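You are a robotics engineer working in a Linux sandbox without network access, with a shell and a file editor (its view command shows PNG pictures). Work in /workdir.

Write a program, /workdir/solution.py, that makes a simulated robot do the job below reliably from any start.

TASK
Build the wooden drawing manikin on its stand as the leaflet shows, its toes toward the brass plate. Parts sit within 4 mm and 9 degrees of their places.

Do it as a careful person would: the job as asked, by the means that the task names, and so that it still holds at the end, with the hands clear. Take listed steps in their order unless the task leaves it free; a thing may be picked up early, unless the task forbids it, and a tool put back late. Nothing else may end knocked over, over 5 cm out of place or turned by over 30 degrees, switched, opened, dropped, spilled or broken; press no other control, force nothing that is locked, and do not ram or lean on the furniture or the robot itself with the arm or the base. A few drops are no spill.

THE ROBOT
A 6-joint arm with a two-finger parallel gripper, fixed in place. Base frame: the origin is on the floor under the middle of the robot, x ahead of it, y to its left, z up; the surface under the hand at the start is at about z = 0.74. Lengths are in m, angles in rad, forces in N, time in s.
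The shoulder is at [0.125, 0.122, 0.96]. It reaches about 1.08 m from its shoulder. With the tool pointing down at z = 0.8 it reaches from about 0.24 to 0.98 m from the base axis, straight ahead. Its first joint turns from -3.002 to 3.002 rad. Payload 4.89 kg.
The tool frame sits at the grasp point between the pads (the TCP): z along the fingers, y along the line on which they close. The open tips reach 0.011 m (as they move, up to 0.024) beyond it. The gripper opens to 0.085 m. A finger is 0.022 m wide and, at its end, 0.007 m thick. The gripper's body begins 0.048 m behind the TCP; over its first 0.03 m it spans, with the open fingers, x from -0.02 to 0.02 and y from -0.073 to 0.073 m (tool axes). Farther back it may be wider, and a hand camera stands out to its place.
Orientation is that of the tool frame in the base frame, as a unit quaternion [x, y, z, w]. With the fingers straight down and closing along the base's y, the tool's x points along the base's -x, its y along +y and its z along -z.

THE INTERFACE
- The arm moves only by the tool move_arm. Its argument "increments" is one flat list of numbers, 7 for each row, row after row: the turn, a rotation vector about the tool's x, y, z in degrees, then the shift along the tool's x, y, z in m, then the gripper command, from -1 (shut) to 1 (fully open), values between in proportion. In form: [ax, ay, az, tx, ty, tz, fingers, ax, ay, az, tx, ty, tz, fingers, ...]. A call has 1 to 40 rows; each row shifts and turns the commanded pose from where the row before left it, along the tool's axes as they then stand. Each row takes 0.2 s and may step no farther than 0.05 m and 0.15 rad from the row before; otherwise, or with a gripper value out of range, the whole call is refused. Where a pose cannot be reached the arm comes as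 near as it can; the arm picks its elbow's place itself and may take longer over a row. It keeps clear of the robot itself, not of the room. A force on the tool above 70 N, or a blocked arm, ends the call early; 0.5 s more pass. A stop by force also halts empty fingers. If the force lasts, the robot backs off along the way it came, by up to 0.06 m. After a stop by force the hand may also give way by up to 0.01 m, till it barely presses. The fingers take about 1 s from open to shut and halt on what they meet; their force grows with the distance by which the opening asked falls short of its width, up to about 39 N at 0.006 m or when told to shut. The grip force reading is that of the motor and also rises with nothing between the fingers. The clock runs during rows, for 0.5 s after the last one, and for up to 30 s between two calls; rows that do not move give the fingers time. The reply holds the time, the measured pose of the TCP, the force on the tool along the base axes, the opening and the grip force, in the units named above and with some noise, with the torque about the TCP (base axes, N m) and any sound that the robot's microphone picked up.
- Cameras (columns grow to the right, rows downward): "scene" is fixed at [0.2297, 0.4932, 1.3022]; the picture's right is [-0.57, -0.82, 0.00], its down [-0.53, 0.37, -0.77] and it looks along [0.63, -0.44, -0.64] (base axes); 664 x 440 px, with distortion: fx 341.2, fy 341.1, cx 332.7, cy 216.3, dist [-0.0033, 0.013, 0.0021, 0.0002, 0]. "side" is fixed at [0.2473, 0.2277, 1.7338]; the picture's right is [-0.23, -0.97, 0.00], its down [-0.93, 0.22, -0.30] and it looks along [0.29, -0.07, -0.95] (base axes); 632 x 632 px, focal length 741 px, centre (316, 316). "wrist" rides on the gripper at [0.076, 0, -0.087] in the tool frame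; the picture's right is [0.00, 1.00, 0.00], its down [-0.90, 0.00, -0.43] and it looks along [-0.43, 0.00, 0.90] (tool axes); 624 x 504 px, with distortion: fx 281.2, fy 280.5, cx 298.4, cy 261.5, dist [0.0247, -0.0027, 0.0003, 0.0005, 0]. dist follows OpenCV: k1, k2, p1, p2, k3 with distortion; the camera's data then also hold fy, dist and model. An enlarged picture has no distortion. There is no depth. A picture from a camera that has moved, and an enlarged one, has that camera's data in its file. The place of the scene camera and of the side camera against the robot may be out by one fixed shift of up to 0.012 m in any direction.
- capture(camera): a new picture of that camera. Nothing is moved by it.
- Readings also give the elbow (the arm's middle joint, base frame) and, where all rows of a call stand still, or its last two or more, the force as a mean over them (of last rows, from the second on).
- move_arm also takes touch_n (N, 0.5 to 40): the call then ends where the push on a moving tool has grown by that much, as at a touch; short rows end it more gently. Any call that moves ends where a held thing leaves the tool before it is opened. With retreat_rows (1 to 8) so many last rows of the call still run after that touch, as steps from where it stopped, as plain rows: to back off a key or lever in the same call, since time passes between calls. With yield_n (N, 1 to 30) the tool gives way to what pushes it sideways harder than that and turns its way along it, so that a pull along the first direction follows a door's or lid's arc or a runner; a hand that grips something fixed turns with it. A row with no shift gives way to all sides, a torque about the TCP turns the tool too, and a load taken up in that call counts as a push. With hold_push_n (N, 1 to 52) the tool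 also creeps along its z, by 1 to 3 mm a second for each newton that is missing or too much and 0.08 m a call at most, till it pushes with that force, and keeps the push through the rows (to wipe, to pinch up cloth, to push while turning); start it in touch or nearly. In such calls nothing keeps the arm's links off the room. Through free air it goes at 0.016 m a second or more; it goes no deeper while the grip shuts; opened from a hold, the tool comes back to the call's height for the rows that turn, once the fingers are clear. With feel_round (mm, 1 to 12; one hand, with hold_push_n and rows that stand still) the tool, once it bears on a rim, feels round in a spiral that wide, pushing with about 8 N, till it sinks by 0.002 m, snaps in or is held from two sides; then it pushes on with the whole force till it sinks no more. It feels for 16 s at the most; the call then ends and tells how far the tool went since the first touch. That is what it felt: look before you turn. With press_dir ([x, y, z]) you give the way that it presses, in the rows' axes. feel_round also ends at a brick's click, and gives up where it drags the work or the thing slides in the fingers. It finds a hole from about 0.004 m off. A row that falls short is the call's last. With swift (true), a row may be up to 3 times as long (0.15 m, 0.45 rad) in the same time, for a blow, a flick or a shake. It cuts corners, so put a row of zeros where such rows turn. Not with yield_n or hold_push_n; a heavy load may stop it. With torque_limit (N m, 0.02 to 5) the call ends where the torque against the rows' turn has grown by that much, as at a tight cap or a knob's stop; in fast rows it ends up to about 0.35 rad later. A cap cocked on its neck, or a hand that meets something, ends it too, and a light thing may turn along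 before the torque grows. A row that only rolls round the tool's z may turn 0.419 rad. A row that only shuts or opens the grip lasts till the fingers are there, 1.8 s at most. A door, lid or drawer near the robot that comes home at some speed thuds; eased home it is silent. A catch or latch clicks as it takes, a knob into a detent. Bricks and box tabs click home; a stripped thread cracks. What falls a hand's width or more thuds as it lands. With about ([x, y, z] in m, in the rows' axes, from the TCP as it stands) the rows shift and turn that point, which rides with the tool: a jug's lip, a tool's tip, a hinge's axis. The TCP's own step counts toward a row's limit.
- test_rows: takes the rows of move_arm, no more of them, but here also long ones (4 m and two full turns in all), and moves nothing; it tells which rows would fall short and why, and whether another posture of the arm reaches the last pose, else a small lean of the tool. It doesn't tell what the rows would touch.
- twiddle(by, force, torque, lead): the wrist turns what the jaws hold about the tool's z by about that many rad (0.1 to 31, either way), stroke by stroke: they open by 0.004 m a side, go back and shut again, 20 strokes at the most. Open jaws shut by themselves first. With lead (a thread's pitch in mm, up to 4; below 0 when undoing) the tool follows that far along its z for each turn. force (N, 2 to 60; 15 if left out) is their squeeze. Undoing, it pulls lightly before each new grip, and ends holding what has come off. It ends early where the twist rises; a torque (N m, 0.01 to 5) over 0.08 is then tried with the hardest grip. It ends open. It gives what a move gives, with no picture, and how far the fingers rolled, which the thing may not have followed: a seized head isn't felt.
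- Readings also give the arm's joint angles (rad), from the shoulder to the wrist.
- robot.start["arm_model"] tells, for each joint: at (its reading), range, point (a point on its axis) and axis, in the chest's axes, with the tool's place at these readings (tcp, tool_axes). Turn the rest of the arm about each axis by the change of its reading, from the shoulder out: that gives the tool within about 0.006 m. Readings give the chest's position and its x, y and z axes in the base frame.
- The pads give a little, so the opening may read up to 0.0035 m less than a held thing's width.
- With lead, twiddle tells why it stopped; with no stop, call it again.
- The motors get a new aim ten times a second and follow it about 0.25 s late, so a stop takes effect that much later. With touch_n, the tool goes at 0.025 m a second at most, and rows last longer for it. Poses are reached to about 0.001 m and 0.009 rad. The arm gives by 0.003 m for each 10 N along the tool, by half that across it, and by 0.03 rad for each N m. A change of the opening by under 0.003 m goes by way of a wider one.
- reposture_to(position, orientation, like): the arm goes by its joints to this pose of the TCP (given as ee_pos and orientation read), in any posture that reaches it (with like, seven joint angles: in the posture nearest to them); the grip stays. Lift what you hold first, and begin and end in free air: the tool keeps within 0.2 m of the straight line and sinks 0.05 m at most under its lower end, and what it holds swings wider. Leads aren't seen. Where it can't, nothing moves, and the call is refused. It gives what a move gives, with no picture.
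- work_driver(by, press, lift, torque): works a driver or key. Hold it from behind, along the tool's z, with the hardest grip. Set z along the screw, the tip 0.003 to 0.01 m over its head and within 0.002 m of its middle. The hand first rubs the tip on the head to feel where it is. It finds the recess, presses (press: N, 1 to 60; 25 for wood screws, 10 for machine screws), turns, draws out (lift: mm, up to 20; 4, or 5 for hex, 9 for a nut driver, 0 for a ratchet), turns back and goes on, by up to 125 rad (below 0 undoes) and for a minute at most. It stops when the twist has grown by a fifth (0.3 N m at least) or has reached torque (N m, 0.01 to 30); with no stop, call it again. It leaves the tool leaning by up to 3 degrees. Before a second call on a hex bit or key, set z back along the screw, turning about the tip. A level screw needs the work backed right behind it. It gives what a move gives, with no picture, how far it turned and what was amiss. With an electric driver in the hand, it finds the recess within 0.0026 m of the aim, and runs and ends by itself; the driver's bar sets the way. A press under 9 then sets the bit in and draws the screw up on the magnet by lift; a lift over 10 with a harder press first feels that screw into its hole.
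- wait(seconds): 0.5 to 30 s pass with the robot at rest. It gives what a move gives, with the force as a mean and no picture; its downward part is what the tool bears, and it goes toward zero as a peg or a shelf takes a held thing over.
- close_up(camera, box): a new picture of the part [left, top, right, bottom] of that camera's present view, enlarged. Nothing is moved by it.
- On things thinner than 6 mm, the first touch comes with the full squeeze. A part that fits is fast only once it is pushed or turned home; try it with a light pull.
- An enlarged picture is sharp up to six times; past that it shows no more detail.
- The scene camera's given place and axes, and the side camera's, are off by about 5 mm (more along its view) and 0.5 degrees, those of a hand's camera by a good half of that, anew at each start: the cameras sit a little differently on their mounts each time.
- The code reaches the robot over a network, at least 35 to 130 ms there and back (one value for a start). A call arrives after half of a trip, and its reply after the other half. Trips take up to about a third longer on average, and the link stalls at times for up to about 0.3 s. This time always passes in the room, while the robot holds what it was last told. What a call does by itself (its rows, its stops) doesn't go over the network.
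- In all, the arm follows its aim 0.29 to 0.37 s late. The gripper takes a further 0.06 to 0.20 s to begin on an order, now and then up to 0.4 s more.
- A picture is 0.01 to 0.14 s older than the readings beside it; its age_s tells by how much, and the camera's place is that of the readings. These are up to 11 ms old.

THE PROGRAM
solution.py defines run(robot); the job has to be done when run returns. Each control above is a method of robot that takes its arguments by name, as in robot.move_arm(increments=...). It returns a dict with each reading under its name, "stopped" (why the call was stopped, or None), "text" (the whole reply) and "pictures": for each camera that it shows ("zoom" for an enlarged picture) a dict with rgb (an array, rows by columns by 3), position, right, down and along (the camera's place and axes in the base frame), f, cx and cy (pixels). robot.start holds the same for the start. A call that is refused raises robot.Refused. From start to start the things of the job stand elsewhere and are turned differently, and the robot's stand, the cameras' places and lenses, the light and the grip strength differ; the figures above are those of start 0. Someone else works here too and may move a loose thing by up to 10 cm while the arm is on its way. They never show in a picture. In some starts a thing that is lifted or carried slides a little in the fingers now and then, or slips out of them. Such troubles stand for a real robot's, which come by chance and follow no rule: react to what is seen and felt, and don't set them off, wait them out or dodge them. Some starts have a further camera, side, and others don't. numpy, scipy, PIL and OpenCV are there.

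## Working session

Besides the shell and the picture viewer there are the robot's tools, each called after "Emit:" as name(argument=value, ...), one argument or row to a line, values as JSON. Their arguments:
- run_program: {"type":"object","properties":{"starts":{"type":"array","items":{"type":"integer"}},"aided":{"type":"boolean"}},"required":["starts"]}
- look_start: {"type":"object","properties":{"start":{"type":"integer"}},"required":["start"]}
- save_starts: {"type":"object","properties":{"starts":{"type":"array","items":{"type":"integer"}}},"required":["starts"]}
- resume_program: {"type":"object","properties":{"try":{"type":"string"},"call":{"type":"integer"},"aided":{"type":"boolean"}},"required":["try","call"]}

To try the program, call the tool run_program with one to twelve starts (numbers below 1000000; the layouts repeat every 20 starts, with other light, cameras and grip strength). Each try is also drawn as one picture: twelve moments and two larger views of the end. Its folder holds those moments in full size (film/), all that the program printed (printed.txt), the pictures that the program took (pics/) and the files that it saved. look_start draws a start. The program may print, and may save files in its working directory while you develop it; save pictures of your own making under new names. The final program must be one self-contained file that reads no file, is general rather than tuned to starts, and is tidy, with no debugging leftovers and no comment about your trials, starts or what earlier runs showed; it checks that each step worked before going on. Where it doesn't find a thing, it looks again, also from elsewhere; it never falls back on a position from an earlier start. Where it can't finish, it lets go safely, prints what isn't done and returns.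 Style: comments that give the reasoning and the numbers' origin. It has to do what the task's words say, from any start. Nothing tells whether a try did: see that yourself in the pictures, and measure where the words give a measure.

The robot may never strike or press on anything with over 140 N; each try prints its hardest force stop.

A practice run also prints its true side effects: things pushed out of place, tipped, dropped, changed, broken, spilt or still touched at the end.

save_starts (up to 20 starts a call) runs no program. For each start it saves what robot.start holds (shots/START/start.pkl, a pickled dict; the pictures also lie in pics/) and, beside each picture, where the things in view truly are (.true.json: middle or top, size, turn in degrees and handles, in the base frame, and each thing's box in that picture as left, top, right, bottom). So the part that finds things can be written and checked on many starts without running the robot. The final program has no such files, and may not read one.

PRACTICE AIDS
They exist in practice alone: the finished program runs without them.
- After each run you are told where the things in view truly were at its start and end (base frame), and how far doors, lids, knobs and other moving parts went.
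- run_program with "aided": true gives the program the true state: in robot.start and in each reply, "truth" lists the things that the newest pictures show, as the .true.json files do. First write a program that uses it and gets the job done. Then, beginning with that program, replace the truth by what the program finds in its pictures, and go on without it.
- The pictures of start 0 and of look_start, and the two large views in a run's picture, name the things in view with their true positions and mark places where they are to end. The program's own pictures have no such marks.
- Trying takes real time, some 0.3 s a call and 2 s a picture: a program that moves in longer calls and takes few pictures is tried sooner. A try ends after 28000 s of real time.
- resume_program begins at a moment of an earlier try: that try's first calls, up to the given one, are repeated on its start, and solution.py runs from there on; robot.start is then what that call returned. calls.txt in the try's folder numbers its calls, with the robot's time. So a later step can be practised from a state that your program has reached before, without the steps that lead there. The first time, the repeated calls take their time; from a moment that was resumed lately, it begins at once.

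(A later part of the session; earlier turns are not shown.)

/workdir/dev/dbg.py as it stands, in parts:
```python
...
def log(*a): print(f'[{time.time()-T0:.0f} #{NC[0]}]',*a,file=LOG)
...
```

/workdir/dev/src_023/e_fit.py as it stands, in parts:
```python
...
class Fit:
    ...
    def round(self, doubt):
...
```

```bash
cd /workdir; cat src/g_find.py; cat dev/st.py dev/dbg.py dev/exp4.py /tmp/d.py
```

```text
# ---------------------------------------------------------------- finding things in pictures

def shades(view):
    """Yellowness and redness as shares of the brightness, so that a shadow changes neither; and the brightness."""
    yellow, red, bright = cv2.split(tones(cv2.GaussianBlur(view.rgb.astype(np.float32), (0, 0), 1)))
    return yellow / (bright + 20), red / (bright + 20), bright


def on_plane(view, camera, pixel, height):
    ray = camera[:3, :3] @ view.rays(np.array([pixel]))[0]
    return camera[:3, 3] + ray * (height - camera[2, 3]) / min(ray[2], -1e-6)


def sample(view, camera, picture, points):
    """What picture, made from view, holds at an array of points (rows, columns, 3); 0 outside it."""
    at = view.pixels(moved(inverse(camera), points)).astype(np.float32)
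    return cv2.remap(picture.astype(np.float32), at, None, cv2.INTER_LINEAR)


def level_grid(middle, half, step):
    x, y = np.meshgrid(*[np.arange(-half, half + step, step)] * 2)
    return np.dstack([x, y, 0 * x]) + middle


def hidden(view, camera, things):
    """Where the fingers and these things are in the picture."""
    return silhouette(view, camera, posed(things) + [(piece, view.tool) for piece in finger_pieces(round(view.gap))])


def spot_stand(views, mount, table):
    """The middle of the stand's disc, the only dark red one of that size, or None."""
    radius = np.linalg.norm(level_grid((0, 0, 0), 96, 3), axis=2)
    disc, ring = radius < 69, (radius > 72) & (radius < 90)
    kernel = (disc / disc.sum() - ring / ring.sum()).astype(np.float32)
    found = []
    for view in views:
        camera = view.tool @ mount
        yellow, red, _ = shades(view)
        # The disc has 0.3 more of this than table, floor and pale wood, which all have 0 but for a colour cast.
        dark = red - yellow > 0.18 + min(0, np.median(red - yellow))
        grid = level_grid((*camera[:2, 3], table + 18), 600, 3)
        score = cv2.filter2D(sample(view, camera, dark, grid), -1, kernel)
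        found.append((score.max(), grid.reshape(-1, 3)[score.argmax()]))
    best, middle = max(found, key=lambda peak: peak[0], default=(0, None))
    if best < 0.45:   # plate, rod, gloss and what is built on it hide up to half of it
        return None
    return np.mean([peak for score, peak in found if score > 0.85 * best and np.linalg.norm(peak - middle) < 30], 0)


def stand_pose(views, mount, middle, table):
    """The stand's rough pose: turned so that its plate, yellow or glaring white, covers what is least red."""
    plate = level_grid((0, -50, 0), 16, 2)[6:11]
    yaws, scores = np.arange(0, 360, 3), 0
    for view in views:
        yellow, red, _ = shades(view)
        points = np.array([moved(upright(middle, yaw), plate + (0, 0, 2)).reshape(-1, 3) for yaw in yaws])
        scores = scores + np.minimum(sample(view, view.tool @ mount, yellow - red, points), -0.1).mean(1)
    return upright((*middle[:2], table), yaws[np.argmax(scores)]) @ shift(0, 6, 0)


def table_colour(views, mount, middle):
    """The colour round the stand. The table is grey, so this tells the camera's cast."""
    angle = np.linspace(0, 2 * np.pi, 200)
    ring = np.array([np.c_[np.cos(angle), np.sin(angle), 0 * angle] * radius for radius in (85, 95, 105)]) + middle
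    colours = np.vstack([sample(view, view.tool @ mount, view.rgb, ring).reshape(-1, 3) for view in views])
    colours = colours[(colours.min(1) > 70) & (colours.max(1) < 235)]
    return np.median(colours / colours.mean(1, keepdims=True), axis=0) if len(colours) else np.ones(3)


def triangulated(views, mount):
    """Points in space, from the features that pairs of views share."""
    sift, matcher, found, points = cv2.SIFT_create(contrastThreshold=0.02), cv2.BFMatcher(), [], [np.zeros((0, 3))]
    for view in views:
        camera = view.tool @ mount
        keys, marks = sift.detectAndCompute(cv2.cvtColor(view.rgb, cv2.COLOR_RGB2GRAY), 1 - hidden(view, camera, []))
        if len(keys) > 1:
            rays = view.rays(np.array([key.pt for key in keys])) @ camera[:3, :3].T
            found.append((camera[:3, 3], rays / np.linalg.norm(rays, axis=1, keepdims=True), marks))
    for (a, rays_a, marks_a), (b, rays_b, marks_b) in itertools.combinations(found, 2):
        pairs = np.array([(m.queryIdx, m.trainIdx) for m, n in matcher.knnMatch(marks_a, marks_b, k=2)
                          if m.distance < 0.85 * n.distance]).reshape(-1, 2).astype(int)
        u, v = rays_a[pairs[:, 0]], rays_b[pairs[:, 1]]
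        cosine = (u * v).sum(1)
        on_u = a + u * ((u @ (b - a) - cosine * (v @ (b - a))) / (1 - cosine ** 2 + 1e-9))[:, None]
        on_v = b + v * np.maximum(((on_u - b) * v).sum(1), 0)[:, None]
        # The rays must meet within what 0.4 degrees of error in the mount allow, at an angle of 8 degrees or more.
        points.append(on_u[(np.linalg.norm(on_u - on_v, axis=1) < 5) & (cosine < 0.99)])
    return np.vstack(points)


def spot_leaflet(views, mount, stand):
    """The pose of the leaflet behind the stand, a leaning sheet full of print; and how much of its width was seen."""
    points = triangulated(views, mount) - stand
    points = points[(points[:, 2] > 15) & (points[:, 2] < 280) & (np.linalg.norm(points[:, :2], axis=1) < 700)]
    best = np.zeros(len(points), bool), 0
    # Its front faces the robot's side, and the stand is in front of it.
    for yaw in np.degrees(np.arctan2(stand[1], stand[0])) - 90 + np.arange(-70, 70):
        along, back, up = moved(about("z", -yaw), points).T
        foot = back - LEAFLET_LEAN * up
        for at in range(80, 600, 4):
            on = (abs(foot - at) < 8) & (abs(along) < 550)
            if on.sum() > best[0].sum():
                best = on, yaw
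    on, yaw = best
    if on.sum() < 15 or np.ptp(points[on, 2]) < 60:
        return None, 0
    along, back, up = moved(about("z", -yaw), points[on]).T
    middle = max(along, key=lambda x: (abs(along - x) < 200).sum())
    ends = np.percentile(along[abs(along - middle) < 300], [1, 99])
    return upright(stand, yaw) @ shift(ends.mean(), np.median(back - LEAFLET_LEAN * up), 0), ends[1] - ends[0]


def spot_rack(view, camera, table):
    """The pose of the rack, a blue board of 180 x 120 mm, or None."""
    yellow, red, _ = shades(view)
    grid = level_grid((*camera[:2, 3], table + 10), 500, 2)
    # Yellowness plus 1.6 times redness is red less blue.
    blue = (sample(view, camera, yellow + 1.6 * red < -0.11, grid) > 0.5).astype(np.uint8)
    blue = cv2.morphologyEx(cv2.morphologyEx(blue, cv2.MORPH_OPEN, np.ones((3, 3))), cv2.MORPH_CLOSE, np.ones((9, 9)))
    for contour in cv2.findContours(blue, cv2.RETR_EXTERNAL, cv2.CHAIN_APPROX_SIMPLE)[0]:
        (x, y), (a, b), angle = cv2.minAreaRect(contour * 2)
        if abs(max(a, b) - 180) < 15 and abs(min(a, b) - 120) < 15 and cv2.contourArea(contour * 2) > 0.6 * a * b:
            return upright((*grid[0, 0, :2] + (x, y), table), angle + 90 * (a < b))
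    return None


def wood_mask(view, zoom, stand=0):
    """Where wood shows, at zoom pixels to the mm; within the mask stand, which is dark wood itself, only pale wood."""
    yellow, red, bright = shades(view)
    dark = red - yellow > 0.2
    # The paint specks on table and rack are yellow too, but greenish.
    pale = (yellow > 0.075) & (red > -0.02) & ~dark
    # A flat top in full light glares cream or white: it is brighter than all that is more than 35 mm wide round it.
    glare = (cv2.morphologyEx(bright, cv2.MORPH_TOPHAT, np.ones((int(35 * zoom),) * 2)) > 14) \
        & ((bright > 225) | (bright > 180) & (yellow > 0.035) & (red > -0.04))
    wood = (pale | glare | dark & (stand == 0)).astype(np.uint8)
    return cv2.morphologyEx(cv2.morphologyEx(wood, cv2.MORPH_OPEN, np.ones((3, 3))), cv2.MORPH_CLOSE, np.ones((3, 3)))


def centroid(mask):
    moments = cv2.moments(mask)
    return np.array([moments["m10"], moments["m01"]]) / max(moments["m00"], 1e-9)


class Patch:
    """Wood that nothing known accounts for: mask is where it is in the view, covered where known things are."""

    def __init__(self, view, camera, mask, covered, height):
        self.view, self.camera, self.mask, self.free = view, camera, mask, 1 - covered
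        self.middle = centroid(mask)
        self.place = on_plane(view, camera, self.middle, height)
        x, y, z = moved(inverse(camera), self.place)
        self.area = cv2.countNonZero(mask) * (z / view.f) ** 2 * z / np.linalg.norm((x, y, z))

    def cover(self, thing):
        return silhouette(self.view, self.camera, posed([thing])) & self.free

    def overlap(self, thing):
        mask = self.cover(thing)
        return cv2.countNonZero(mask & self.mask) / cv2.countNonZero(mask | self.mask)


def guesses(patch, kinds, ground):
    """The parts that a patch may be, lying flat at the height ground."""
    found = []
    for kind in kinds:
        for rest in rests(kind):
            height = ground + moved(rest, SHAPES[kind].mass_centre)[2]
            spot, turned_ways = on_plane(patch.view, patch.camera, patch.middle, height), []
            for yaw in range(0, 360 // len(ALIKE[kind]) if lean_of(rest) < 5 else 360, 10):
                thing = Thing(kind, upright((*spot[:2], ground), yaw) @ rest)
                mask = patch.cover(thing)
                if not 0.45 < cv2.countNonZero(mask) / cv2.countNonZero(patch.mask) < 2.2:
                    break
                thing.pose = shift(*spot - on_plane(patch.view, patch.camera, centroid(mask), height)) @ thing.pose
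                turned_ways.append((patch.overlap(thing), yaw, thing))
            kept = []
            for share, yaw, thing in sorted(turned_ways, key=lambda way: -way[0]):
                if all(abs(wrapped(yaw - other)) > 25 and share > better - 0.06 for better, other, _ in kept):
                    kept.append((share, yaw, thing))
            found += kept
    best = max([0.75] + [share for share, _, _ in found])
    return [thing for share, _, thing in found if share > best - 0.15]


def leaning_guesses(patches, kind):
    """A part that leans on something may lie any way: the poses that best cover its patches in several views."""
    random, centre = np.random.default_rng(0), SHAPES[kind].mass_centre
    # How a shift in space moves a point that is seen at a patch's middle, in mm across the picture.
    slopes = [np.c_[np.eye(2), -patch.view.rays(patch.middle[None])[0, :2]] @ patch.camera[:3, :3].T for patch in patches]
    solve = np.linalg.pinv(np.vstack(slopes))
    place = solve @ np.concatenate([slope @ patch.camera[:3, 3] for slope, patch in zip(slopes, patches)])

    def centred(pose):
        masks = [patch.cover(Thing(kind, pose)) for patch in patches]
        misses = [(patch.middle - centroid(mask)) * moved(inverse(patch.camera), place)[2] / patch.view.f * mask.any()
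                  for patch, mask in zip(patches, masks)]
        thing = Thing(kind, shift(*solve @ np.concatenate(misses)) @ pose)
        return np.mean([patch.overlap(thing) for patch in patches]), thing

    turns = Rotation.from_quat(random.normal(size=(600, 4))).as_matrix()
    found = sorted((centred(frame(turn, place) @ shift(*-centre)) for turn in turns), key=lambda pair: -pair[0])[:14]
    for spread in (16, 12, 8, 6, 4, 3):
        for index, _ in itertools.product(range(len(found)), range(10)):
            turned_pose = found[index][1].pose @ motions(0, random.normal(0, spread, (1, 3)), centre)[0]
            found[index] = max(found[index], centred(turned_pose), key=lambda pair: pair[0])
        found = [pair for pair in found if pair[0] > max(share for share, _ in found) - 0.03 - spread / 200]
    return [thing for _, thing in found]


def presence(view, camera, thing, things):
    """The share of a part's silhouette that is wood in the picture; 1 where too little of it is in view to tell."""
    at = view.pixels(moved(inverse(camera), thing.corners))
    if at.min() < 0 or np.any(at.max(0) >= view.size):
        return 1.0
    mask = silhouette(view, camera, posed([thing]))
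    free = mask & ~hidden(view, camera, [other for other in things if other is not thing and other.kind != "rack"])
    if cv2.countNonZero(free) < 0.6 * cv2.countNonZero(mask):
        return 1.0
    wood = wood_mask(view, view.f / np.linalg.norm(thing.middle - camera[:3, 3]))
    return cv2.countNonZero(free & wood) / cv2.countNonZero(free)
"""restore(run, index) -> a dry Job in the state at the start of that step"""
__name__='x'
src=open('/workdir/dev/dry.py').read()
exec(src[:src.index("if __name__")])
def restore(run,index,layout=0):
    S=pickle.load(open(f'/workdir/runs/{run}/states.pkl','rb'))[index]
    j=setup(layout); room,arm=j.room,j.arm
    arm.kin=room.kin=Kinematics(S['start']); arm.mount=S['mount']; room.table=S['table']
    room.things=[Thing(*t) for t in S['things']]
    room.stand,room.rack,room.leaflet=[next(t for t in room.things if t.kind==k) for k in('stand','rack','leaflet')]
    room.built=[room.stand]
    parts=[room.things[i] for i in S['seats'] if i is not None]
    for seat in j.seats:
        c=[t for t in parts if t.kind==seat.kind and (not seat.carrier or seat.carrier.part) and np.linalg.norm(t.pose[:3,3]-j.place_of(seat)[:3,3])<6]
        if c: seat.part=c[0]; room.built.append(c[0])
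    arm.aim=arm.pose=S['aim']; arm.gap=arm.opening=S['opening']; arm.joints=arm.kin.joints(arm.aim)
    return j
import pickle,time,sys,traceback
np.set_printoptions(precision=2,suppress=True,linewidth=200)
LOG=open('log.txt','w',buffering=1); T0=time.time(); NP=[0]; NC=[0]; TRUE={}; LASTV=[None]; RECN=[0,None]
def log(*a): print(f'[{time.time()-T0:.0f} #{NC[0]}]',*a,file=LOG)
def rec(d):
    if RECN[1] is None or RECN[1].tell()>3e7: RECN[0]+=1; RECN[1]=open(f'fits{RECN[0]}.pkl','wb')
    pickle.dump(d,RECN[1]); RECN[1].flush()
def overlay(view,mount,things,others=(),scale=1):
    im=view.rgb[...,::-1].copy()
    at=outline(view,view.tool@mount,posed(things),posed(others),4)[1]
    for u in at: cv2.circle(im,(int(round(u[0])),int(round(u[1]))),1,(255,0,0),-1)
    return im
def save(name,im):
    NP[0]+=1; cv2.imwrite(f'ov_{NP[0]:03d}_{name.replace(" ","_")}.jpg',im,[1,80])
def d6(T): return np.r_[T[:3,3],np.degrees(rotvec(T))]
def packv(v): return dict(rgb=cv2.imencode('.jpg',v.rgb,[1,97,cv2.IMWRITE_JPEG_SAMPLING_FACTOR,cv2.IMWRITE_JPEG_SAMPLING_FACTOR_444])[1],f=v.f,cx=v.centre[0]+.5,cy=v.centre[1]+.5,tool=v.tool,gap=v.gap)
_fit=Lookout.fit; PEND=[]
def terr(self,t):
    """true middle less mine"""
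    tr=getattr(self.arm.robot,'truth_',None)
    if not tr: return []
    c=[np.array(o['centre'])*1000-t.middle for o in tr if t.kind in o['name'] and 'centre' in o]
    if not c: return ['T?']
    o=[o for o in tr if t.kind in o['name'] and 'centre' in o][int(np.argmin([np.linalg.norm(x) for x in c]))]
    extra=['yaw %.1f'%wrapped(o['yaw']-yaw_of(t.pose),180)] if t.kind in('forearm','upper arm','chest') and 'yaw' in o else []
    return ['T',np.round(min(c,key=np.linalg.norm),1),*extra]
def flush():
    if not PEND: return
    P=PEND[:]; PEND.clear(); self,who,f,th,oth,views,freedom,doubt,k,mount=max(P,key=lambda p:p[2].match*min(1,p[2].points/60))
    now=[Thing(a,f.change@b) for a,b in th]; others=[Thing(*o) for o in oth]
    save(who+'_'+th[0][0],overlay(views[-1 if who=='identify' else 0],f.mount,now,others))
    log(f'fit{NP[0]}',who,th[0][0],d6(inverse(f.pivot)@f.change@f.pivot),'match %.2f'%f.match,*(['worst %.2f'%f.worst] if len(views)>1 else []),f.points,*([] if who in('stand_has_moved','turn_stand') else terr(self,now[0])),*([d6(inverse(mount)@f.mount)] if k.get('mount_freedom') else []),*(['of',np.array([p[2].match for p in P])[:12]] if len(P)>1 else []))
    rec(dict(n=NP[0],who=who,things=th,others=oth,views=[packv(v) for v in views],mount=mount,pivot=f.pivot,freedom=freedom,doubt=doubt,k=k))
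def fit_dbg(self,things,views,freedom,doubt,pivot=None,**k):
    fr=sys._getframe(1); fr=fr.f_back if fr.f_code.co_name in('refit','find_on') else fr; who=fr.f_code.co_name; who={'flat_part':'identify'}.get(who,who)
    if PEND and (PEND[0][5][0] is not views[0] or PEND[0][1]!=who): flush()
    f=_fit(self,things,views,freedom,doubt,pivot,**k)
    PEND.append((self,who,f,[(t.kind,t.pose) for t in things],[(t.kind,t.pose) for t in self.room.things if t not in things],views,freedom,doubt,k,self.arm.mount))
    if who not in('identify','examine','leaning_part','turn_stand','find_leaflet'): flush()
    return f
Lookout.fit=fit_dbg
KNOWN={'stopped','text','time_s','ee_pos','orientation','force','ft_torque','finger_gap','finger_force','joint angles','elbow','chest position','chest axes','pictures','truth','mean force',"joints allow a turn about the tool's z of"}
class Spy:
    def __init__(s,r): s.r=r; s.start=r.start; s.Refused=r.Refused; s.job=None; s.end=None; s.truth_=None
    def __getattr__(s,n):
        def call(**k):
            flush(); r=getattr(s.r,n)(**k); NC[0]+=1; s.last=r
            if r.get('truth'): s.truth_=r['truth']
            if n=='test_rows' and 'short' in r['text']: log('       refused',len(k['increments'])//7,r['text'][:150])
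            odd={a[:60]:str(b)[:80] for a,b in r.items() if a not in KNOWN and not a.startswith('stopped in row')}
            if 'ee_pos' in r:
                who=sys._getframe(1); names=[]
                while who and len(names)<6: names.append(who.f_code.co_name); who=who.f_back
                j=s.job; P=frame(Rotation.from_quat(r['orientation']).as_matrix(),np.array(r['ee_pos'])*1000)
                stop=r['stopped'] and ('TOUCH' if 'as much as' in r['stopped'] else 'STOP '+r['stopped'][:200])
                if ('insert' in names or 'press' in names) and s.end is not None and j.load:
                    Rz=s.job.room.stand.pose[:3,:3]
                    log('      ',[q for q in names if q in('feel','rest','go','press')][0],Rz.T@s.end[:3,:3]@(inverse(s.end)@P@j.load.grip)[:3,3] if j.load.thing.kind!='forearm' else (inverse(j.place_of(s.seat))@P@j.load.grip)[:3,3],'F',Rz.T@r.get('mean force',r['force']),stop or '',odd or '')
                elif stop or odd or names[1]=='fingers': log('      ' if not(stop or odd) else '  !',*names[1:4],'gap',round(r['finger_gap']*1000,1),'F',r['force'],'z',r['ee_pos'][2],stop or '',odd or '')
            return r
        return call
_init=Lookout.__init__
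def init_dbg(self,robot):
    spy=Spy(robot); _init(self,spy); spy.job=self; JOB[0]=self
Lookout.__init__=init_dbg
def wrap(cls,name,before=None,after=None):
    f=getattr(cls,name)
    def g(self,*a,**k):
        if before: before(self,*a,**k)
        try: r=f(self,*a,**k)
        except (Trouble,Hopeless) as e:
            flush()
            if not getattr(e,'logged',0): log('TROUBLE in',name,':',e); e.logged=1
            raise
        flush()
        if after: after(self,r,*a,**k)
        return r
    g.__code__=g.__code__.replace(co_name='_'); setattr(cls,name,g)
def slim(st):
    if not hasattr(slim,'v'): w=dict(st['pictures']['wrist']); w['rgb']=np.zeros_like(w['rgb']); slim.v={k:v for k,v in st.items() if k not in('truth','pictures')}; slim.v['pictures']={'wrist':w}
    return slim.v
def state(self): return dict(things=[(t.kind,t.pose) for t in self.room.things],mount=self.arm.mount,cast=self.arm.cast,table=self.room.table,seats=[self.room.things.index(s.part) if s.part else None for s in self.seats],missing=list(self.missing),call=NC[0],aim=self.arm.aim,opening=self.arm.opening,lost_near=self.lost_near,start=slim(self.arm.robot.start))
STATES=[]
def b_step(s,seat):
    STATES.append(state(s)); pickle.dump(STATES,open('states.pkl','wb')); log('=====',seat.kind)
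def b_ins(s,seat,end,*a): s.arm.robot.end=end; s.arm.robot.seat=seat; s.n0=NC[0]
wrap(Job,'insert',b_ins,lambda s,r,seat,end,*a:log('insert ->',r,'calls',NC[0]-s.n0,s.room.stand.pose[:3,:3].T@((s.arm.pose@s.load.grip)[:3,3]-end[:3,3])))
wrap(Job,'reseat',lambda s,seat:(log('RESEAT',s.height_on(seat,s.load.thing),round(lean_of(s.load.thing.pose),1)),b_ins(s,seat,s.nearest_end(seat,s.load.thing))))
wrap(Job,'step',b_step)
wrap(Handler,'take',lambda s,t,g,*a:log('take',t.kind,np.round(t.middle),'lean',round(lean_of(t.pose)),'cost',round(g.cost),'w',g.width,'pitch',round(lean_of(g.tool@about('x',180))),'com',np.round(moved(inverse(g.tool),t.shape.mass_centre))))
_ng=Likeness.new_grip; _lk=Likeness.__init__; JOB=[None]
def lk(self,view,mount,thing,grip): _lk(self,view,mount,thing,grip); self.view=view
Likeness.__init__=lk
def new_grip(self,view):
    g=_ng(self,view); j=JOB[0]; t=j.load.thing; t.pose=view.tool@j.load.grip; e0=terr(j,t)
    m=np.eye(4) if g is None else g@inverse(self.grip); t.pose=view.tool@m@j.load.grip
    im=view.rgb[...,::-1].copy()
    for u in view.pixels(moved(inverse(self.mount)@m,self.strokes[0])): cv2.circle(im,(int(u[0]),int(u[1])),1,(255,0,0),-1)
    save('slide_'+t.kind,im)
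    log(f'fit{NP[0]}','held' if g is None else 'SLID',t.kind,'gap %.1f'%view.gap,*e0,*([] if g is None else ['by',t.middle-moved(view.tool@j.load.grip,t.shape.middle),'turn',d6(m)[3:],*terr(j,t)]))
    rec(dict(n=NP[0],who='slide',things=[(t.kind,view.tool@self.grip)],others=[],views=[packv(self.view),packv(view)],mount=self.mount,grip=self.grip,err=e0))
    return g
Likeness.new_grip=new_grip
def b_id(s,*a): s.n1=len(s.room.things)
wrap(Lookout,'identify',b_id,lambda s,r,v,p:log('identify',np.round(p[:2]),'%.2f'%s.flat,'->',*((s.room.things[-1].kind,np.round(s.room.things[-1].middle,1),round(yaw_of(s.room.things[-1].pose)),'lean',round(lean_of(s.room.things[-1].pose))) if len(s.room.things)>s.n1 else ['none'])))
def a_flat(s,r,things,patch,views):
    s.flat=r[0]
def a_lean(s,r,views,place,flat):
    log('LEANING',len(views),'->',r and (r.kind,np.round(r.middle),round(lean_of(r.pose)),*terr(s,r)),'flat was',flat and (flat.kind,round(lean_of(flat.pose))))
    NP[0]+=1; rec(dict(n=NP[0],who='lean',things=[(t.kind,t.pose) for t in (r,flat) if t],others=[(t.kind,t.pose) for t in s.room.things],views=[packv(v) for v in views],mount=s.arm.mount,place=place,missing=list(s.missing),table=s.room.table,truth=s.arm.robot.truth_))
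    cv2.imwrite(f'ov_{NP[0]:03d}_lean.jpg',np.hstack([overlay(v,s.arm.mount,[t for t in [r or flat] if t],s.room.things) for v in views]),[1,80])
wrap(Lookout,'flat_part',None,a_flat); wrap(Lookout,'leaning_part',None,a_lean); Lookout.flat=0
wrap(Lookout,'scan',lambda s,spot,turn=0:log('scan',np.round(spot[:2]),turn,'missing',len(s.missing)))
wrap(Lookout,'forget',lambda s,t:log('FORGET',t.kind,np.round(t.middle)))
wrap(Lookout,'find_scene',None,lambda s,r:log('scene stand',s.room.stand.middle,round(yaw_of(s.room.stand.pose)),'leaflet',moved(s.room.leaflet.pose,(0,97,0))[:2],round(yaw_of(s.room.leaflet.pose)),'rack',s.room.rack and s.room.rack.middle,'cast',s.arm.cast))
wrap(Lookout,'measure_stand',lambda s,**k:log('MEASURE STAND'),lambda s,r,**k:log('stand',s.room.stand.middle,round(yaw_of(s.room.stand.pose),1),'table',round(s.room.table,2)))
wrap(Handler,'set_down',lambda s,e:log('SET DOWN',np.round(e[0][:3,3]),round(lean_of(e[0])),len(e)))
wrap(Job,'unload',lambda s,seat:log('UNLOAD gap',round(s.arm.gap,1),np.round(s.arm.pose[:3,3])))
wrap(Job,'measure_carrier',None,lambda s,r,seat:log('arms',*[f"{t.kind} {np.round(moved(inverse(s.room.stand.pose),t.pose[:3,3])[:2],1)} {wrapped(yaw_of(t.pose)-yaw_of(s.room.stand.pose),180):.1f}" for t in s.room.built if t.kind in('chest','upper arm')]))
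def verdict(s):
    """true middles of the built parts less their nominal ones, in the true stand's frame"""
    tr=s.arm.robot.truth_
    st=[o for o in tr or [] if o['name'].endswith('stand')]
    if not st: return
    P=upright(np.array(st[0]['centre'])*1000,st[0]['yaw'])@shift(*-SHAPES['stand'].middle); P[2,3]=st[0]['foot_top_z'][0]*1000
    def nominal(q): return (nominal(q.carrier) if q.carrier else P)@q.pose
    for q in s.seats:
        c=[(np.array(o['centre'])*1000-moved(nominal(q),SHAPES[q.kind].middle),o) for o in tr if q.kind in o['name']]
        if c:
            d,o=min(c,key=lambda x:np.linalg.norm(x[0])); log('VERDICT',q.kind,np.round(P[:3,:3].T@d,1),'' if ALIKE[q.kind] is ROUND else round(wrapped(o['yaw']-yaw_of(nominal(q)),360/len(ALIKE[q.kind])),1))
wrap(Job,'inspect',lambda s:log('===== inspect'),lambda s,r:log('inspected'))
_is_home=Job.is_home
def is_home(s,seat,thing):
    r=_is_home(s,seat,thing); flush(); off=inverse(s.nearest_end(seat,thing)@seat.sag)@thing.pose
    log('home' if r else 'NOT HOME',seat.kind,np.round(d6(off),1)); return r
Job.is_home=is_home
def b_build(s,r):
    s.arm.picture(); s.arm.robot.capture(camera='scene'); verdict(s)
wrap(Job,'build',None,b_build)
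wrap(Handler,'shove',lambda s,t,g,w:log('SHOVE',t.kind,np.round(t.middle),'way',np.round(w),'lean',round(lean_of(t.pose@g.tool@about('x',180)))),lambda s,r,t,g,w:(s.zoom(t.corners),log('SHOVED by',*terr(s,t))))
P_DROP=0.4
def run(robot):
    j=Job(robot); arm=j.arm; rng=np.random.default_rng(int(abs(robot.start['ee_pos'][0])*1e4)); left=[None]; done=collections.Counter()
    follow=arm.follow; take=j.take
    def tk(t,g):
        if time.time()-T0>4500: raise Hopeless('time')
        left[0]=None; take(t,g); n=sum(bool(s.part) for s in j.seats)
        if not done[n] and rng.random()<(0.5 if n>=6 else 0.12): left[0]=int(rng.integers(4,24+n))
        done[n]+=1
    def fl(poses,**k):
        if j.load and left[0] is not None and not k:
            if left[0]<len(poses):
                n=left[0]; left[0]=None; poses=poses+[poses[-1]]*4
                rows=arm.rows(poses[:n+4]); o=min(j.load.gap+6,85)/85*2-1
                for i in range(n,n+2): rows[7*i+6]=o
                arm.note(arm.robot.move_arm(increments=rows[-7*40:] if n+4<=40 else rows[:7*40])); arm.aim=poses[min(n+3,39)]
                arm.rest(); p=(poses[n]@j.load.grip)[:3,3]
                log('FORCED DROP',j.load.thing.kind,np.round(p),'in stand',np.round(moved(inverse(j.room.stand.pose),p)),'gap',arm.gap)
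                if arm.gap<j.load.gap-6: raise Trouble('forced drop')
                raise Trouble('forced drop failed')
            left[0]-=len(poses)
        return follow(poses,**k)
    arm.follow=fl; j.take=tk
    try: j.build()
    except (Trouble,Hopeless) as e:
        print('stopped',e); j.give_up(); arm.robot.capture(camera='scene')
exec(open('/workdir/dev/st.py').read())
j=restore('025_start236',2,16); room=j.room; arm=j.arm
j.order_legs(); seat=j.seats[0]
for t in [t for t in j.loose if t.kind=='foot']:
    p=j.best_grip(t,j.ends_of(seat)); print(t.middle,yaw_of(t.pose),p and (p[0],p[1].cost,p[1].width))
    if not p: continue
    _,g,end=p; load=Load(t,inverse(g.tool),g.width)
    out=(end[:3,3]-room.stand.pose[:3,3])*(1,1,0)/2
    hover=shift(*out)@end@shift(0,0,seat.plunge+15)@g.tool; start=shift(0,0,16)@t.pose@g.tool
    print('hover',hover,room.kin.joints(hover),room.clearance(hover,g.width,load,going_up=True),room.clearance(hover,g.width,None,but=t,going_up=True),'start',room.kin.joints(start))
    print(next(room.carries(start,hover,load),None) is not None)
    for dz in (0,10,20,40,80): print(dz,room.clearance(shift(0,0,dz)@hover,g.width,load,going_up=True),room.clearance(shift(0,0,dz)@hover,g.width,load), hand_bottom(shift(0,0,dz)@hover,g.width,load))
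print('228')
S=pickle.load(open('/workdir/runs/025_start228/states.pkl','rb')); print(len(S))
j=restore('025_start228',len(S)-24,8); room=j.room; arm=j.arm
t=[t for t in j.loose if t.kind=='forearm'][0]; print(t.middle,len(room.built),room.stand.pose[:3,3],room.kin.chest[:3,3])
p=j.halfway(t,j.place_of(j.seats[-1])); g=p[1]; goal=j.over(t,g); print(p[0],goal,room.kin.joints(goal))
print(next(room.routes(arm.aim,goal,(arm.gap,g.width+9)),None) is not None)
for dz in range(0,400,25): print(dz,round(room.clearance(shift(0,0,dz)@goal,g.width+9,going_up=True),1),end='; ')
for top in (850,900,1000,1100,1200): print(top,len(list(room.exits(goal,top,g.width+9))),len(list(room.exits(arm.aim,top,arm.gap))))
```

```bash
cd /workdir; cp -r src dev/src_025; grep -n "=====" runs/025_start234/log.txt | cut -c1-60 | tr '\n' ';' | cut -c1-1500; echo; awk '/===== upper arm/{f=1} f' runs/025_start234/log.txt | head -90 | cut -c1-170
```

```text
39:[167 #101] ===== foot;59:[269 #128] ===== foot;80:[355 #157] ===== shin;100:[433 #184] ===== shin;120:[504 #212] ===== thigh;138:[573 #237] ===== thigh;156:[642 #262] ===== pelvis;168:[674 #278] ===== inspect;178:[745 #309] ===== pelvis;203:[852 #346] ===== waist ball;231:[984 #381] ===== chest;249:[1049 #406] ===== head;257:[1070 #416] ===== head;274:[1130 #441] ===== inspect;282:[1196 #470] ===== head;301:[1260 #501] ===== head;321:[1330 #533] ===== upper arm;335:[1362 #552] ===== inspect;343:[1437 #581] ===== upper arm;367:[1520 #618] ===== upper arm;382:[1556 #637] ===== inspect;394:[1620 #671] ===== upper arm;419:[1708 #709] ===== forearm;486:[2029 #799] ===== inspect;503:[2094 #839] ===== inspect;519:[2156 #878] ===== forearm;532:[2202 #895] ===== forearm;555:[2290 #930] ===== forearm;577:[2359 #962] ===== forearm;599:[2436 #997] ===== forearm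;629:[2579 #1045] ===== forearm;652:[2965 #1071] ===== forearm;

[1330 #533] ===== upper arm
[1334 #536] fit126 follow_play chest [-0.45  0.12  0.01 -0.   -0.04  0.18] match 0.99 173 T [ 0.6 -0.5 -0.5] yaw -0.3
[1334 #536] arms chest [-0.4  0.1] 0.2
[1335 #536] take upper arm [ 364. -277.  752.] lean 0 cost 0 w 15 pitch 0 com [-3.  0. 19.]
[1341 #539] fit127 stand_has_moved stand [-0.3   0.44  0.    0.    0.   -0.03] match 0.82 65
[1342 #540]        fingers reach come_over gap 23.7 F [0.4, -0.4, -0.4] z 0.9842  
[1345 #542] fit128 stand_has_moved stand [ 1.82  0.53 -0.01  0.    0.   -1.36] match 0.64 70
[1347 #543] fit129 come_over upper arm [ 0.48 -0.03  0.02  0.    0.   -0.05] match 0.99 191 T [-0.1 -0.2 -0.2] yaw 0.1
[1352 #546]        fingers take _ gap 14.7 F [0.1, -0.8, 0.0] z 0.7673  
[1361 #551] FORCED DROP upper arm [ 384. -259.  820.] in stand [-149.  -25.   80.] gap 0.0
[1361 #551] TROUBLE in step : forced drop
[1361 #551] UNLOAD gap 0.0 [ 379. -289.  846.]
[1362 #552] TROUBLE in unload : the upper arm slipped out of the fingers
[1362 #552] FORGET upper arm [ 381. -288.  831.]
[1362 #552] ===== inspect
[1362 #552] MEASURE STAND
[1416 #575] fit130 turn_stand stand [-0.25 -0.88  0.    0.    0.    0.21] match 0.89 worst 0.85 581 of [0.89 0.89 0.89 0.56 0.56 0.56 0.56 0.57 0.6  0.59 0.6  0.56]
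[1420 #575] fit131 measure_stand stand [ 0.04  0.05  0.    0.    0.   -0.04] match 0.86 worst 0.71 2831 T [ 0.4 -0.5 -0.4] [ 0.  0.  0. -0. -0. -0.]
[1420 #575] stand [ 527.63 -216.53  856.37] 9.2 table 739.87
[1437 #581] fit132 examine head [ 0.51  0.63 -6.44  9.85 -0.24  1.52] match 1.00 worst 1.00 139 T [-0.1  0.1 -0.6] of [0.99 0.99 0.99 0.99 1.   0.99 1.   1.  ]
[1437 #581] home head [ 0.4 -0.4 -0.4 -0.   0.  -0.5]
[1437 #581] inspected
[1437 #581] ===== upper arm
[1437 #581] scan [ 381. -288.] 0 missing 1
[1440 #584]        fingers scan _ gap 84.9 F [0.3, 0.1, 0.1] z 1.1251  
[1448 #590] fit133 identify upper arm [ 0.19 -0.13 -0.    0.    0.   -0.47] match 0.92 worst 0.89 186 T [ 0.2 -0.3 -0.2] yaw 0.5 of [0.92 0.54 0.52 0.49 0.61]
[1448 #590] identify [ 367. -274.] 0.95 -> upper arm [ 366.8 -277.7  752.2] -110 lean 0
[1452 #593] fit134 follow_play chest [ 0.13 -0.29  0.    0.02 -0.   -0.03] match 0.93 111 T [ 0.6 -0.2 -0.5] yaw -0.3
[1452 #593] arms chest [-0.3 -0.2] 0.1
[1453 #593] take upper arm [ 367. -278.  752.] lean 0 cost 0 w 15 pitch 0 com [ 3. -0. 19.]
[1461 #596] fit135 stand_has_moved stand [ 1.36  0.81 -0.    0.    0.   -0.06] match 0.91 137
[1462 #597]        fingers reach come_over gap 23.9 F [0.1, -0.1, 0.5] z 1.0208  
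[1465 #599] fit136 stand_has_moved stand [0.42 0.13 0.01 0.   0.   0.19] match 0.84 186
[1466 #600] fit137 come_over upper arm [-0.35  0.19  0.01  0.    0.    0.13] match 0.94 193 T [ 0.5 -0.5 -0.2] yaw 0.3
[1472 #603]        fingers take _ gap 14.8 F [0.7, -0.5, -0.4] z 0.7649  
[1484 #608] fit138 held upper arm gap 14.8 T [-0.5 -0.1  0. ] yaw 0.4
[1486 #609] fit139 stand_has_moved stand [0.6  0.7  0.01 0.   0.   0.01] match 0.87 157
[1493 #611] fit140 held upper arm gap 14.8 T [-0.5  0.3  0.1] yaw -0.1
[1495 #612] fit141 stand_has_moved stand [0.63 0.14 0.01 0.   0.   0.23] match 0.94 184
[1497 #613]        feel [-0.66 -0.76 11.36] F [ 0.26  0.31 -0.1 ]  
[1508 #614]        feel [ 0.19  0.11 -1.14] F [ 0.94  0.15 -0.1 ] TOUCH 
[1510 #615] fit142 held upper arm gap 14.8 T [0.3 0.4 0. ] yaw -0.1
[1510 #615] insert -> True calls 3 [ 0.19  0.11 -1.14]
[1517 #616]        fingers let_go place gap 23.7 F [-0.3, 0.0, 0.5] z 1.0018  
[1520 #618] fit143 check_seat upper arm [-1.5  -0.07  0.27  0.65 -0.15 -0.13] match 0.90 177 T [-0.2  0.3 -0.7] yaw -0.2
[1520 #618] home upper arm [-1.5 -0.1  0.3  0.7 -0.1 -0.1]
[1520 #618] ===== upper arm
[1525 #621] fit144 follow_play chest [ 0.88  0.09 -0.   -0.01  0.05 -0.15] match 0.97 97 T [-0.2 -0.4 -0.5] yaw -0.2
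[1525 #621] arms chest [ 0.6 -0.1] -0.0 upper arm [-41.5  -0.1] -0.0
[1525 #621] take upper arm [ 264. -264.  752.] lean 0 cost 2 w 15 pitch 10 com [ 3. -0. 22.]
[1530 #624] fit145 stand_has_moved stand [ 2.06 -0.04  0.    0.    0.   -0.27] match 0.86 102
[1531 #625]        fingers reach come_over gap 23.7 F [1.1, -0.9, 0.2] z 0.9853  
[1534 #627] fit146 stand_has_moved stand [3.91 0.28 0.   0.   0.   0.84] match 0.81 31
[1535 #628] fit147 come_over upper arm [-0.02 -0.17  0.01  0.    0.   -0.03] match 0.97 193 T [ 0.1 -0.7 -0.2] yaw 0.3
[1540 #631]        fingers take _ gap 14.7 F [-0.4, 0.6, -0.6] z 0.7685  
[1554 #635]   ! travel reach place gap 0.0 F [0.7, 0.4, -0.5] z 0.8493  {'heard': 'thud'}
[1555 #636] FORCED DROP upper arm [ 471. -321.  820.] in stand [ -73. -100.   81.] gap 0.0
[1555 #636] TROUBLE in step : forced drop
[1555 #636] UNLOAD gap 0.0 [ 524. -342.  850.]
[1556 #637] TROUBLE in unload : the upper arm slipped out of the fingers
[1556 #637] FORGET upper arm [ 519. -340.  833.]
[1556 #637] ===== inspect
[1556 #637] MEASURE STAND
[1597 #660] fit148 turn_stand stand [-1.07 -1.65  0.    0.    0.    0.22] match 0.88 worst 0.81 644 of [0.88 0.77 0.51 0.49 0.53 0.52 0.48 0.53 0.54 0.55 0.52 0.5 ]
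[1598 #660] fit149 measure_stand stand [ 0.03  0.09 -0.    0.    0.    0.13] match 0.86 worst 0.70 2977 T [ 0.2 -0.5 -0.4] [ 0.  0.  0. -0. -0. -0.]
[1598 #660] stand [ 527.79 -216.51  856.37] 9.3 table 739.87
[1608 #663] fit150 follow_play chest [-0.28 -0.32  0.02  0.02 -0.06 -0.03] match 0.99 143 T [-0.1 -0.  -0.5] yaw -0.3
[1608 #663] arms chest [ 0.3 -0.4] -0.0 upper arm [-41.8  -0.4] -0.0
[1619 #671] fit151 examine head [ 0.26 -0.05 -0.34  0.07 -0.04  0.92] match 1.00 worst 1.00 126 T [-0.  -0.3 -0.7] of [1. 1. 1. 1. 1. 1. 1. 1.]
[1619 #671] home head [ 0.3 -0.  -0.3  0.1 -0.   0.9]
[1620 #671] fit152 examine upper arm [ -0.    -0.24 -10.15   0.38  -0.43  -0.19] match 0.97 worst 0.95 184 T [ 0.4  0.5 -0.3] yaw -0.1 of [0.96 0.96 0.96 0.97 0.96 0.97 0
[1620 #671] home upper arm [-0.  -0.2 -0.2  0.3 -0.4 -0.2]
[1620 #671] inspected
[1620 #671] ===== upper arm
[1620 #671] scan [ 519. -340.] 0 missing 1
[1626 #674]        fingers scan _ gap 85.3 F [0.6, 0.9, 0.3] z 1.126  
[1633 #680] fit153 identify upper arm [-0.34 -0.11 -0.    0.    0.   -3.81] match 0.91 worst 0.90 174 T [ 0.7 -0.6 -0.2] yaw -0.2 of [0.91 0.53 0.56 0.53]
[1633 #680] identify [ 455. -319.] 0.94 -> upper arm [ 455.3 -322.4  752.2] -54 lean 0
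[1636 #683] fit154 follow_play chest [-0.3   0.31 -0.02 -0.01  0.01 -0.16] match 0.98 165 T [ 0.2 -0.3 -0.5] yaw -0.2
[1636 #683] arms chest [-0.  -0.1] -0.2 upper arm [-42.1   0. ] -0.2
[1637 #683] take upper arm [ 455. -322.  752.] lean 0 cost 7 w 15 pitch 20 com [-0. -0. 22.]
[1644 #686] fit155 stand_has_moved stand [-0.    0.03 -0.    0.    0.   -0.2 ] match 0.85 237
[1645 #687]        fingers reach come_over gap 24.0 F [-0.4, 0.7, 0.3] z 1.021  
[1649 #689] fit156 stand_has_moved stand [ 0.1   0.11 -0.    0.    0.   -0.14] match 0.88 281
[1650 #690] fit157 come_over upper arm [ 0.39 -0.68  0.    0.    0.    0.01] match 0.91 189 T [ 0.3  0.  -0.2] yaw -0.2
[1656 #693]        fingers take _ gap 14.8 F [-2.4, 0.5, 2.9] z 0.7686  
[1667 #698] fit158 held upper arm gap 14.8 T [ 0.5 -0.2  0.1] yaw -0.2
[1668 #699] fit159 stand_has_moved stand [ 0.01  0.05  0.    0.    0.   -0.14] match 0.91 337
[1675 #701] fit160 held upper arm gap 14.8 T [ 1.  -0.4  0.4] yaw -0.2
[1677 #702] fit161 stand_has_moved stand [ 0.19 -0.7  -0.    0.    0.   -0.11] match 0.94 162
```

```bash
cd /workdir; sed -n 410,486p runs/025_start234/log.txt | cut -c1-150; for r in runs/02[0-5]_start*; do grep -h -A12 "===== upper arm" $r/log.txt >/dev/null; done; python3 - <<'E'
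import glob,re
import numpy as np
v=[];h=[]
for f in sorted(glob.glob('/workdir/runs/0[12]*_start*/log.txt')):
    kind=None
    for l in open(f):
        if '=====' in l: kind=l.split('===== ')[1].strip()
        if kind=='upper arm' and 'insert -> True' in l: v.append(float(l.split('[')[-1].strip(' ]\n').split()[-1]))
        if 'home upper arm' in l.lower().replace('not home','home') : h.append(float(l.split('[')[-1].strip(' ]\n').split()[2]))
print(np.round(sorted(v),1)); print(np.round(sorted(h),1))
E
```

```text
[1677 #702] fit161 stand_has_moved stand [ 0.19 -0.7  -0.    0.    0.   -0.11] match 0.94 162
[1679 #703]        feel [ 1.11 -0.13 12.77] F [-0.29 -0.38 -0.03]  
[1687 #704]        feel [ 0.35 -0.53  2.08] F [-0.02 -0.71  0.  ] TOUCH 
[1693 #705]        rest [ 0.43 -0.64  2.28] F [-0.6  -0.42  0.29]  
[1696 #706] fit162 held upper arm gap 14.8 T [ 0.9 -0.5  0.4] yaw 0.7
[1696 #706] insert -> True calls 4 [ 0.43 -0.64  2.28]
[1705 #707]        fingers let_go place gap 23.9 F [-0.3, -0.1, -0.1] z 1.0089  
[1708 #709] fit163 check_seat upper arm [ 0.1  -0.07  2.8   1.69  1.41  0.24] match 0.91 191 T [ 0.1  0.2 -0.5] yaw 0.7
[1708 #709] home upper arm [ 0.1 -0.1  2.8  1.7  1.4  0.2]
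[1708 #709] ===== forearm
[1712 #712] fit164 follow_play chest [-0.1   0.1  -0.   -0.02 -0.01  0.61] match 0.98 60 T [ 0.3  0.6 -0.5] yaw -0.8
[1714 #713] fit165 follow_play upper arm [-0.68 -0.17 -0.   -0.    0.   -0.49] match 0.96 113 T [ 0.2  0.5 -0.3] yaw -0.3
[1714 #713] arms chest [-0.1  0. ] 0.4 upper arm [-41.5  -0.1] -0.1 upper arm [41.9  0.3] 0.4
[1723 #713] take forearm [773. -55. 784.] lean 0 cost 2 w 14.9 pitch 10 com [-1.  0.  2.]
[1731 #716]        fingers reach come_over gap 23.9 F [0.7, -0.2, -0.5] z 0.8592  
[1734 #718] fit166 come_over forearm [-0.66 -1.07  0.    0.    0.   -0.27] match 0.96 158 T [ 0.4  0.2 -0.4] yaw 0.4
[1738 #721]        fingers take _ gap 14.4 F [0.4, -0.8, -0.2] z 0.7793  
[1757 #726] fit167 held forearm gap 14.4 T [0.6 0.2 0.3] yaw 0.7
[1759 #727] fit168 stand_has_moved stand [0. 0. 0. 0. 0. 0.] match 0.00 0
[1769 #729] fit169 held forearm gap 14.4 T [ 0.9 -0.4  0.4] yaw 0.8
[1771 #730] fit170 stand_has_moved stand [0.08 0.36 0.   0.   0.   0.17] match 0.89 345
[1780 #732] fit171 SLID forearm gap 14.4 T [ 0.9  0.3 -0.4] yaw 0.8 by [0.69 0.4  0.03] turn [ 0.06 -2.25  6.08] T [ 0.2 -0.1 -0.5] yaw 6.8
[1783 #733] fit172 stand_has_moved stand [ 0.4   0.58  0.01  0.    0.   -0.1 ] match 0.95 204
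[1788 #735] fit173 held forearm gap 14.4 T [-0.1  0.2  0.3] yaw 5.9
[1790 #736] fit174 stand_has_moved stand [ 0.65  0.54  0.    0.    0.   -0.13] match 0.84 188
[1792 #737]        feel [-0.75  0.28 12.58] F [-0.03 -0.24 -0.25]  
[1796 #738]        feel [-1.61 -1.43  5.81] F [ 0.54  0.21 -0.5 ] TOUCH 
[1801 #739]        rest [-1.6  -1.33  5.91] F [-0.06  0.08  0.  ]  
[1804 #740] fit175 held forearm gap 14.4 T [ 0.4 -0.2 -0.2] yaw 5.9
[1811 #741] insert -> False calls 5 [ 1.18  1.13 12.8 ]
[1819 #744] fit176 follow_play chest [ 0.68  0.2   0.02  0.01  0.03 -0.92] match 0.98 55 T [-0.3  0.3 -0.5] yaw 0.2
[1821 #745] fit177 follow_play upper arm [ 0.47  0.3   0.01 -0.    0.    0.77] match 0.98 116 T [ 0.1 -0.1 -0.3] yaw -0.1
[1821 #745] arms chest [0.6 0.2] -0.5 upper arm [-41.3   0.4] -0.2 upper arm [42.6 -0.2] -0.5
[1828 #748] fit178 held forearm gap 14.4 T [ 0.4 -0.5 -0. ] yaw 5.9
[1830 #749] fit179 stand_has_moved stand [ 0.09 -0.   -0.    0.    0.    0.39] match 0.91 185
[1835 #751] fit180 held forearm gap 14.4 T [ 0.2 -0.4  0.6] yaw 5.9
[1837 #752] fit181 stand_has_moved stand [0.05 0.16 0.   0.   0.   0.06] match 0.85 193
[1840 #753]        feel [-1.95  0.15 12.67] F [ 0.21 -0.01 -0.17]  
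[1848 #754]        feel [-0.86 -0.86  5.92] F [0.41 0.03 0.3 ] TOUCH 
[1854 #755]        rest [-0.86 -0.86  5.92] F [-0.05 -0.01 -0.11]  
[1857 #756] fit182 held forearm gap 14.4 T [ 0.1 -0.4 -0.2] yaw 5.9
[1869 #758]        feel [-2.6  -0.25 12.32] F [ 0.05  0.09 -0.26]  
[1874 #759]        feel [-1.73 -1.03  6.37] F [ 0.03 -1.02  0.  ] TOUCH 
[1878 #760]        rest [-2.1  -0.22  6.44] F [0.11 0.14 0.05]  
[1881 #761] fit183 held forearm gap 14.4 T [-0.3  0.1  0.2] yaw 5.9
[1892 #763]        feel [ 0.74 -0.25 13.64] F [-0.18 -0.11 -0.07]  
[1897 #764]        feel [ 0.83 -0.71  8.03] F [-0.46  0.28  0.1 ] TOUCH 
[1903 #765]        rest [ 0.83 -0.71  8.03] F [-0.39 -0.11 -0.08]  
[1905 #766] fit184 held forearm gap 14.4 T [ 0.5  0.  -0.2] yaw 5.9
[1914 #767] insert -> False calls 15 [-1.38  0.52 12.56]
[1921 #770] fit185 follow_play chest [ 0.25  0.32  0.01 -0.01  0.03 -0.27] match 1.00 59 T [-0.5 -0.1 -0.5] yaw 0.4
[1922 #771] fit186 follow_play upper arm [ 0.25 -0.1  -0.   -0.    0.    0.19] match 0.98 124 T [ 0.2 -0.8 -0.3] yaw -0.0
[1922 #771] arms chest [0.8 0.5] -0.8 upper arm [-41.2   1.1] -0.3 upper arm [42.8 -0. ] -0.8
[1929 #774] fit187 held forearm gap 14.4 T [-0.2  0.1  0.6] yaw 6.8
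[1931 #775] fit188 stand_has_moved stand [-0.06 -0.01 -0.    0.    0.    0.54] match 0.90 177
[1936 #777] fit189 held forearm gap 14.4 T [ 0.6 -0.6  0.6] yaw 6.8
[1938 #778] fit190 stand_has_moved stand [ 0.14  0.32 -0.    0.    0.    0.18] match 0.81 181
[1940 #779]        feel [-0.72  0.99 12.  ] F [ 0.02 -0.19  0.22]  
[1944 #780]        feel [-0.32  1.05  9.12] F [-0.15  0.33 -0.2 ] TOUCH 
[1950 #781]        rest [-0.31  1.15  9.12] F [-0.48 -0.05  0.34]  
[1952 #782] fit191 held forearm gap 14.4 T [0.4 0.  0.6] yaw 6.8
[1962 #784]        feel [-0.94 -2.02 12.59] F [ 0.3  -0.18 -0.17]  
[1968 #785]        feel [-1.35 -2.51  6.85] F [-0.18  0.13  0.3 ] TOUCH 
[1973 #786]        rest [-1.45 -2.49  6.84] F [-0.22  0.02  0.09]  
[1976 #787] fit192 held forearm gap 14.4 T [ 0.7 -0.8 -0.2] yaw 6.8
[1984 #789]        feel [-2.96 -1.5  12.26] F [-0.1  -0.37  0.01]  
[1990 #790]        feel [-3.22 -2.    6.43] F [ 0.64  0.2  -0.6 ] TOUCH 
[1995 #791]        rest [-3.21 -1.9   6.53] F [-0.13 -0.25  0.11]  
[1997 #792] fit193 held forearm gap 14.4 T [ 0.8 -0.5 -0. ] yaw 6.8
[2006 #794]        feel [ 2.77 -0.48 13.33] F [-0.05  0.18  0.06]  
[2016 #795]        feel [ 2.59 -1.1  -2.72] F [0.08 0.03 0.38]  
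[2018 #796] fit194 held forearm gap 14.4 T [-0.2  0.1  0.6] yaw 6.2
[2018 #796] insert -> True calls 18 [-2.4   1.11 -2.88]
[2026 #797]        fingers let_go place gap 23.0 F [0.3, 0.5, -0.3] z 1.0145  
[2029 #799] fit195 check_seat forearm [-0.11  1.04 -0.44  0.15 -0.51  5.63] match 0.96 140 T [-0.2 -0.   0.2] yaw 0.3
[2029 #799] home forearm [-0.1  1.  -0.4  0.2 -0.5  5.6]
[2029 #799] ===== inspect
[-2.8 -2.7 -2.4 -2.  -1.8 -1.5 -1.4 -1.4 -1.4 -1.3 -1.3 -1.3 -1.3 -1.2
 -1.2 -1.2 -1.2 -1.2 -1.2 -1.1 -1.1 -1.1 -1.1 -1.1 -1.1 -1.1 -1.  -1.
 -1.  -1.  -1.  -1.  -1.  -1.  -0.8 -0.8 -0.8 -0.8 -0.7 -0.7 -0.7 -0.6
  1.   2.3]
[-1.2 -1.1 -1.1 -1.  -1.  -1.  -1.  -0.9 -0.9 -0.9 -0.8 -0.8 -0.8 -0.8
 -0.7 -0.7 -0.7 -0.7 -0.5 -0.5 -0.5 -0.5 -0.5 -0.4 -0.4 -0.4 -0.4 -0.4
 -0.4 -0.4 -0.3 -0.3 -0.3 -0.2 -0.2 -0.2 -0.1 -0.1 -0.1 -0.  -0.   0.1
  0.1  0.1  0.2  0.2  0.2  0.2  0.3  0.3  0.3  0.3  0.3  0.4  0.7  0.9
  1.3  2.   2.3  2.8]grep: runs/022_start109/log.txt: No such file or directory
```

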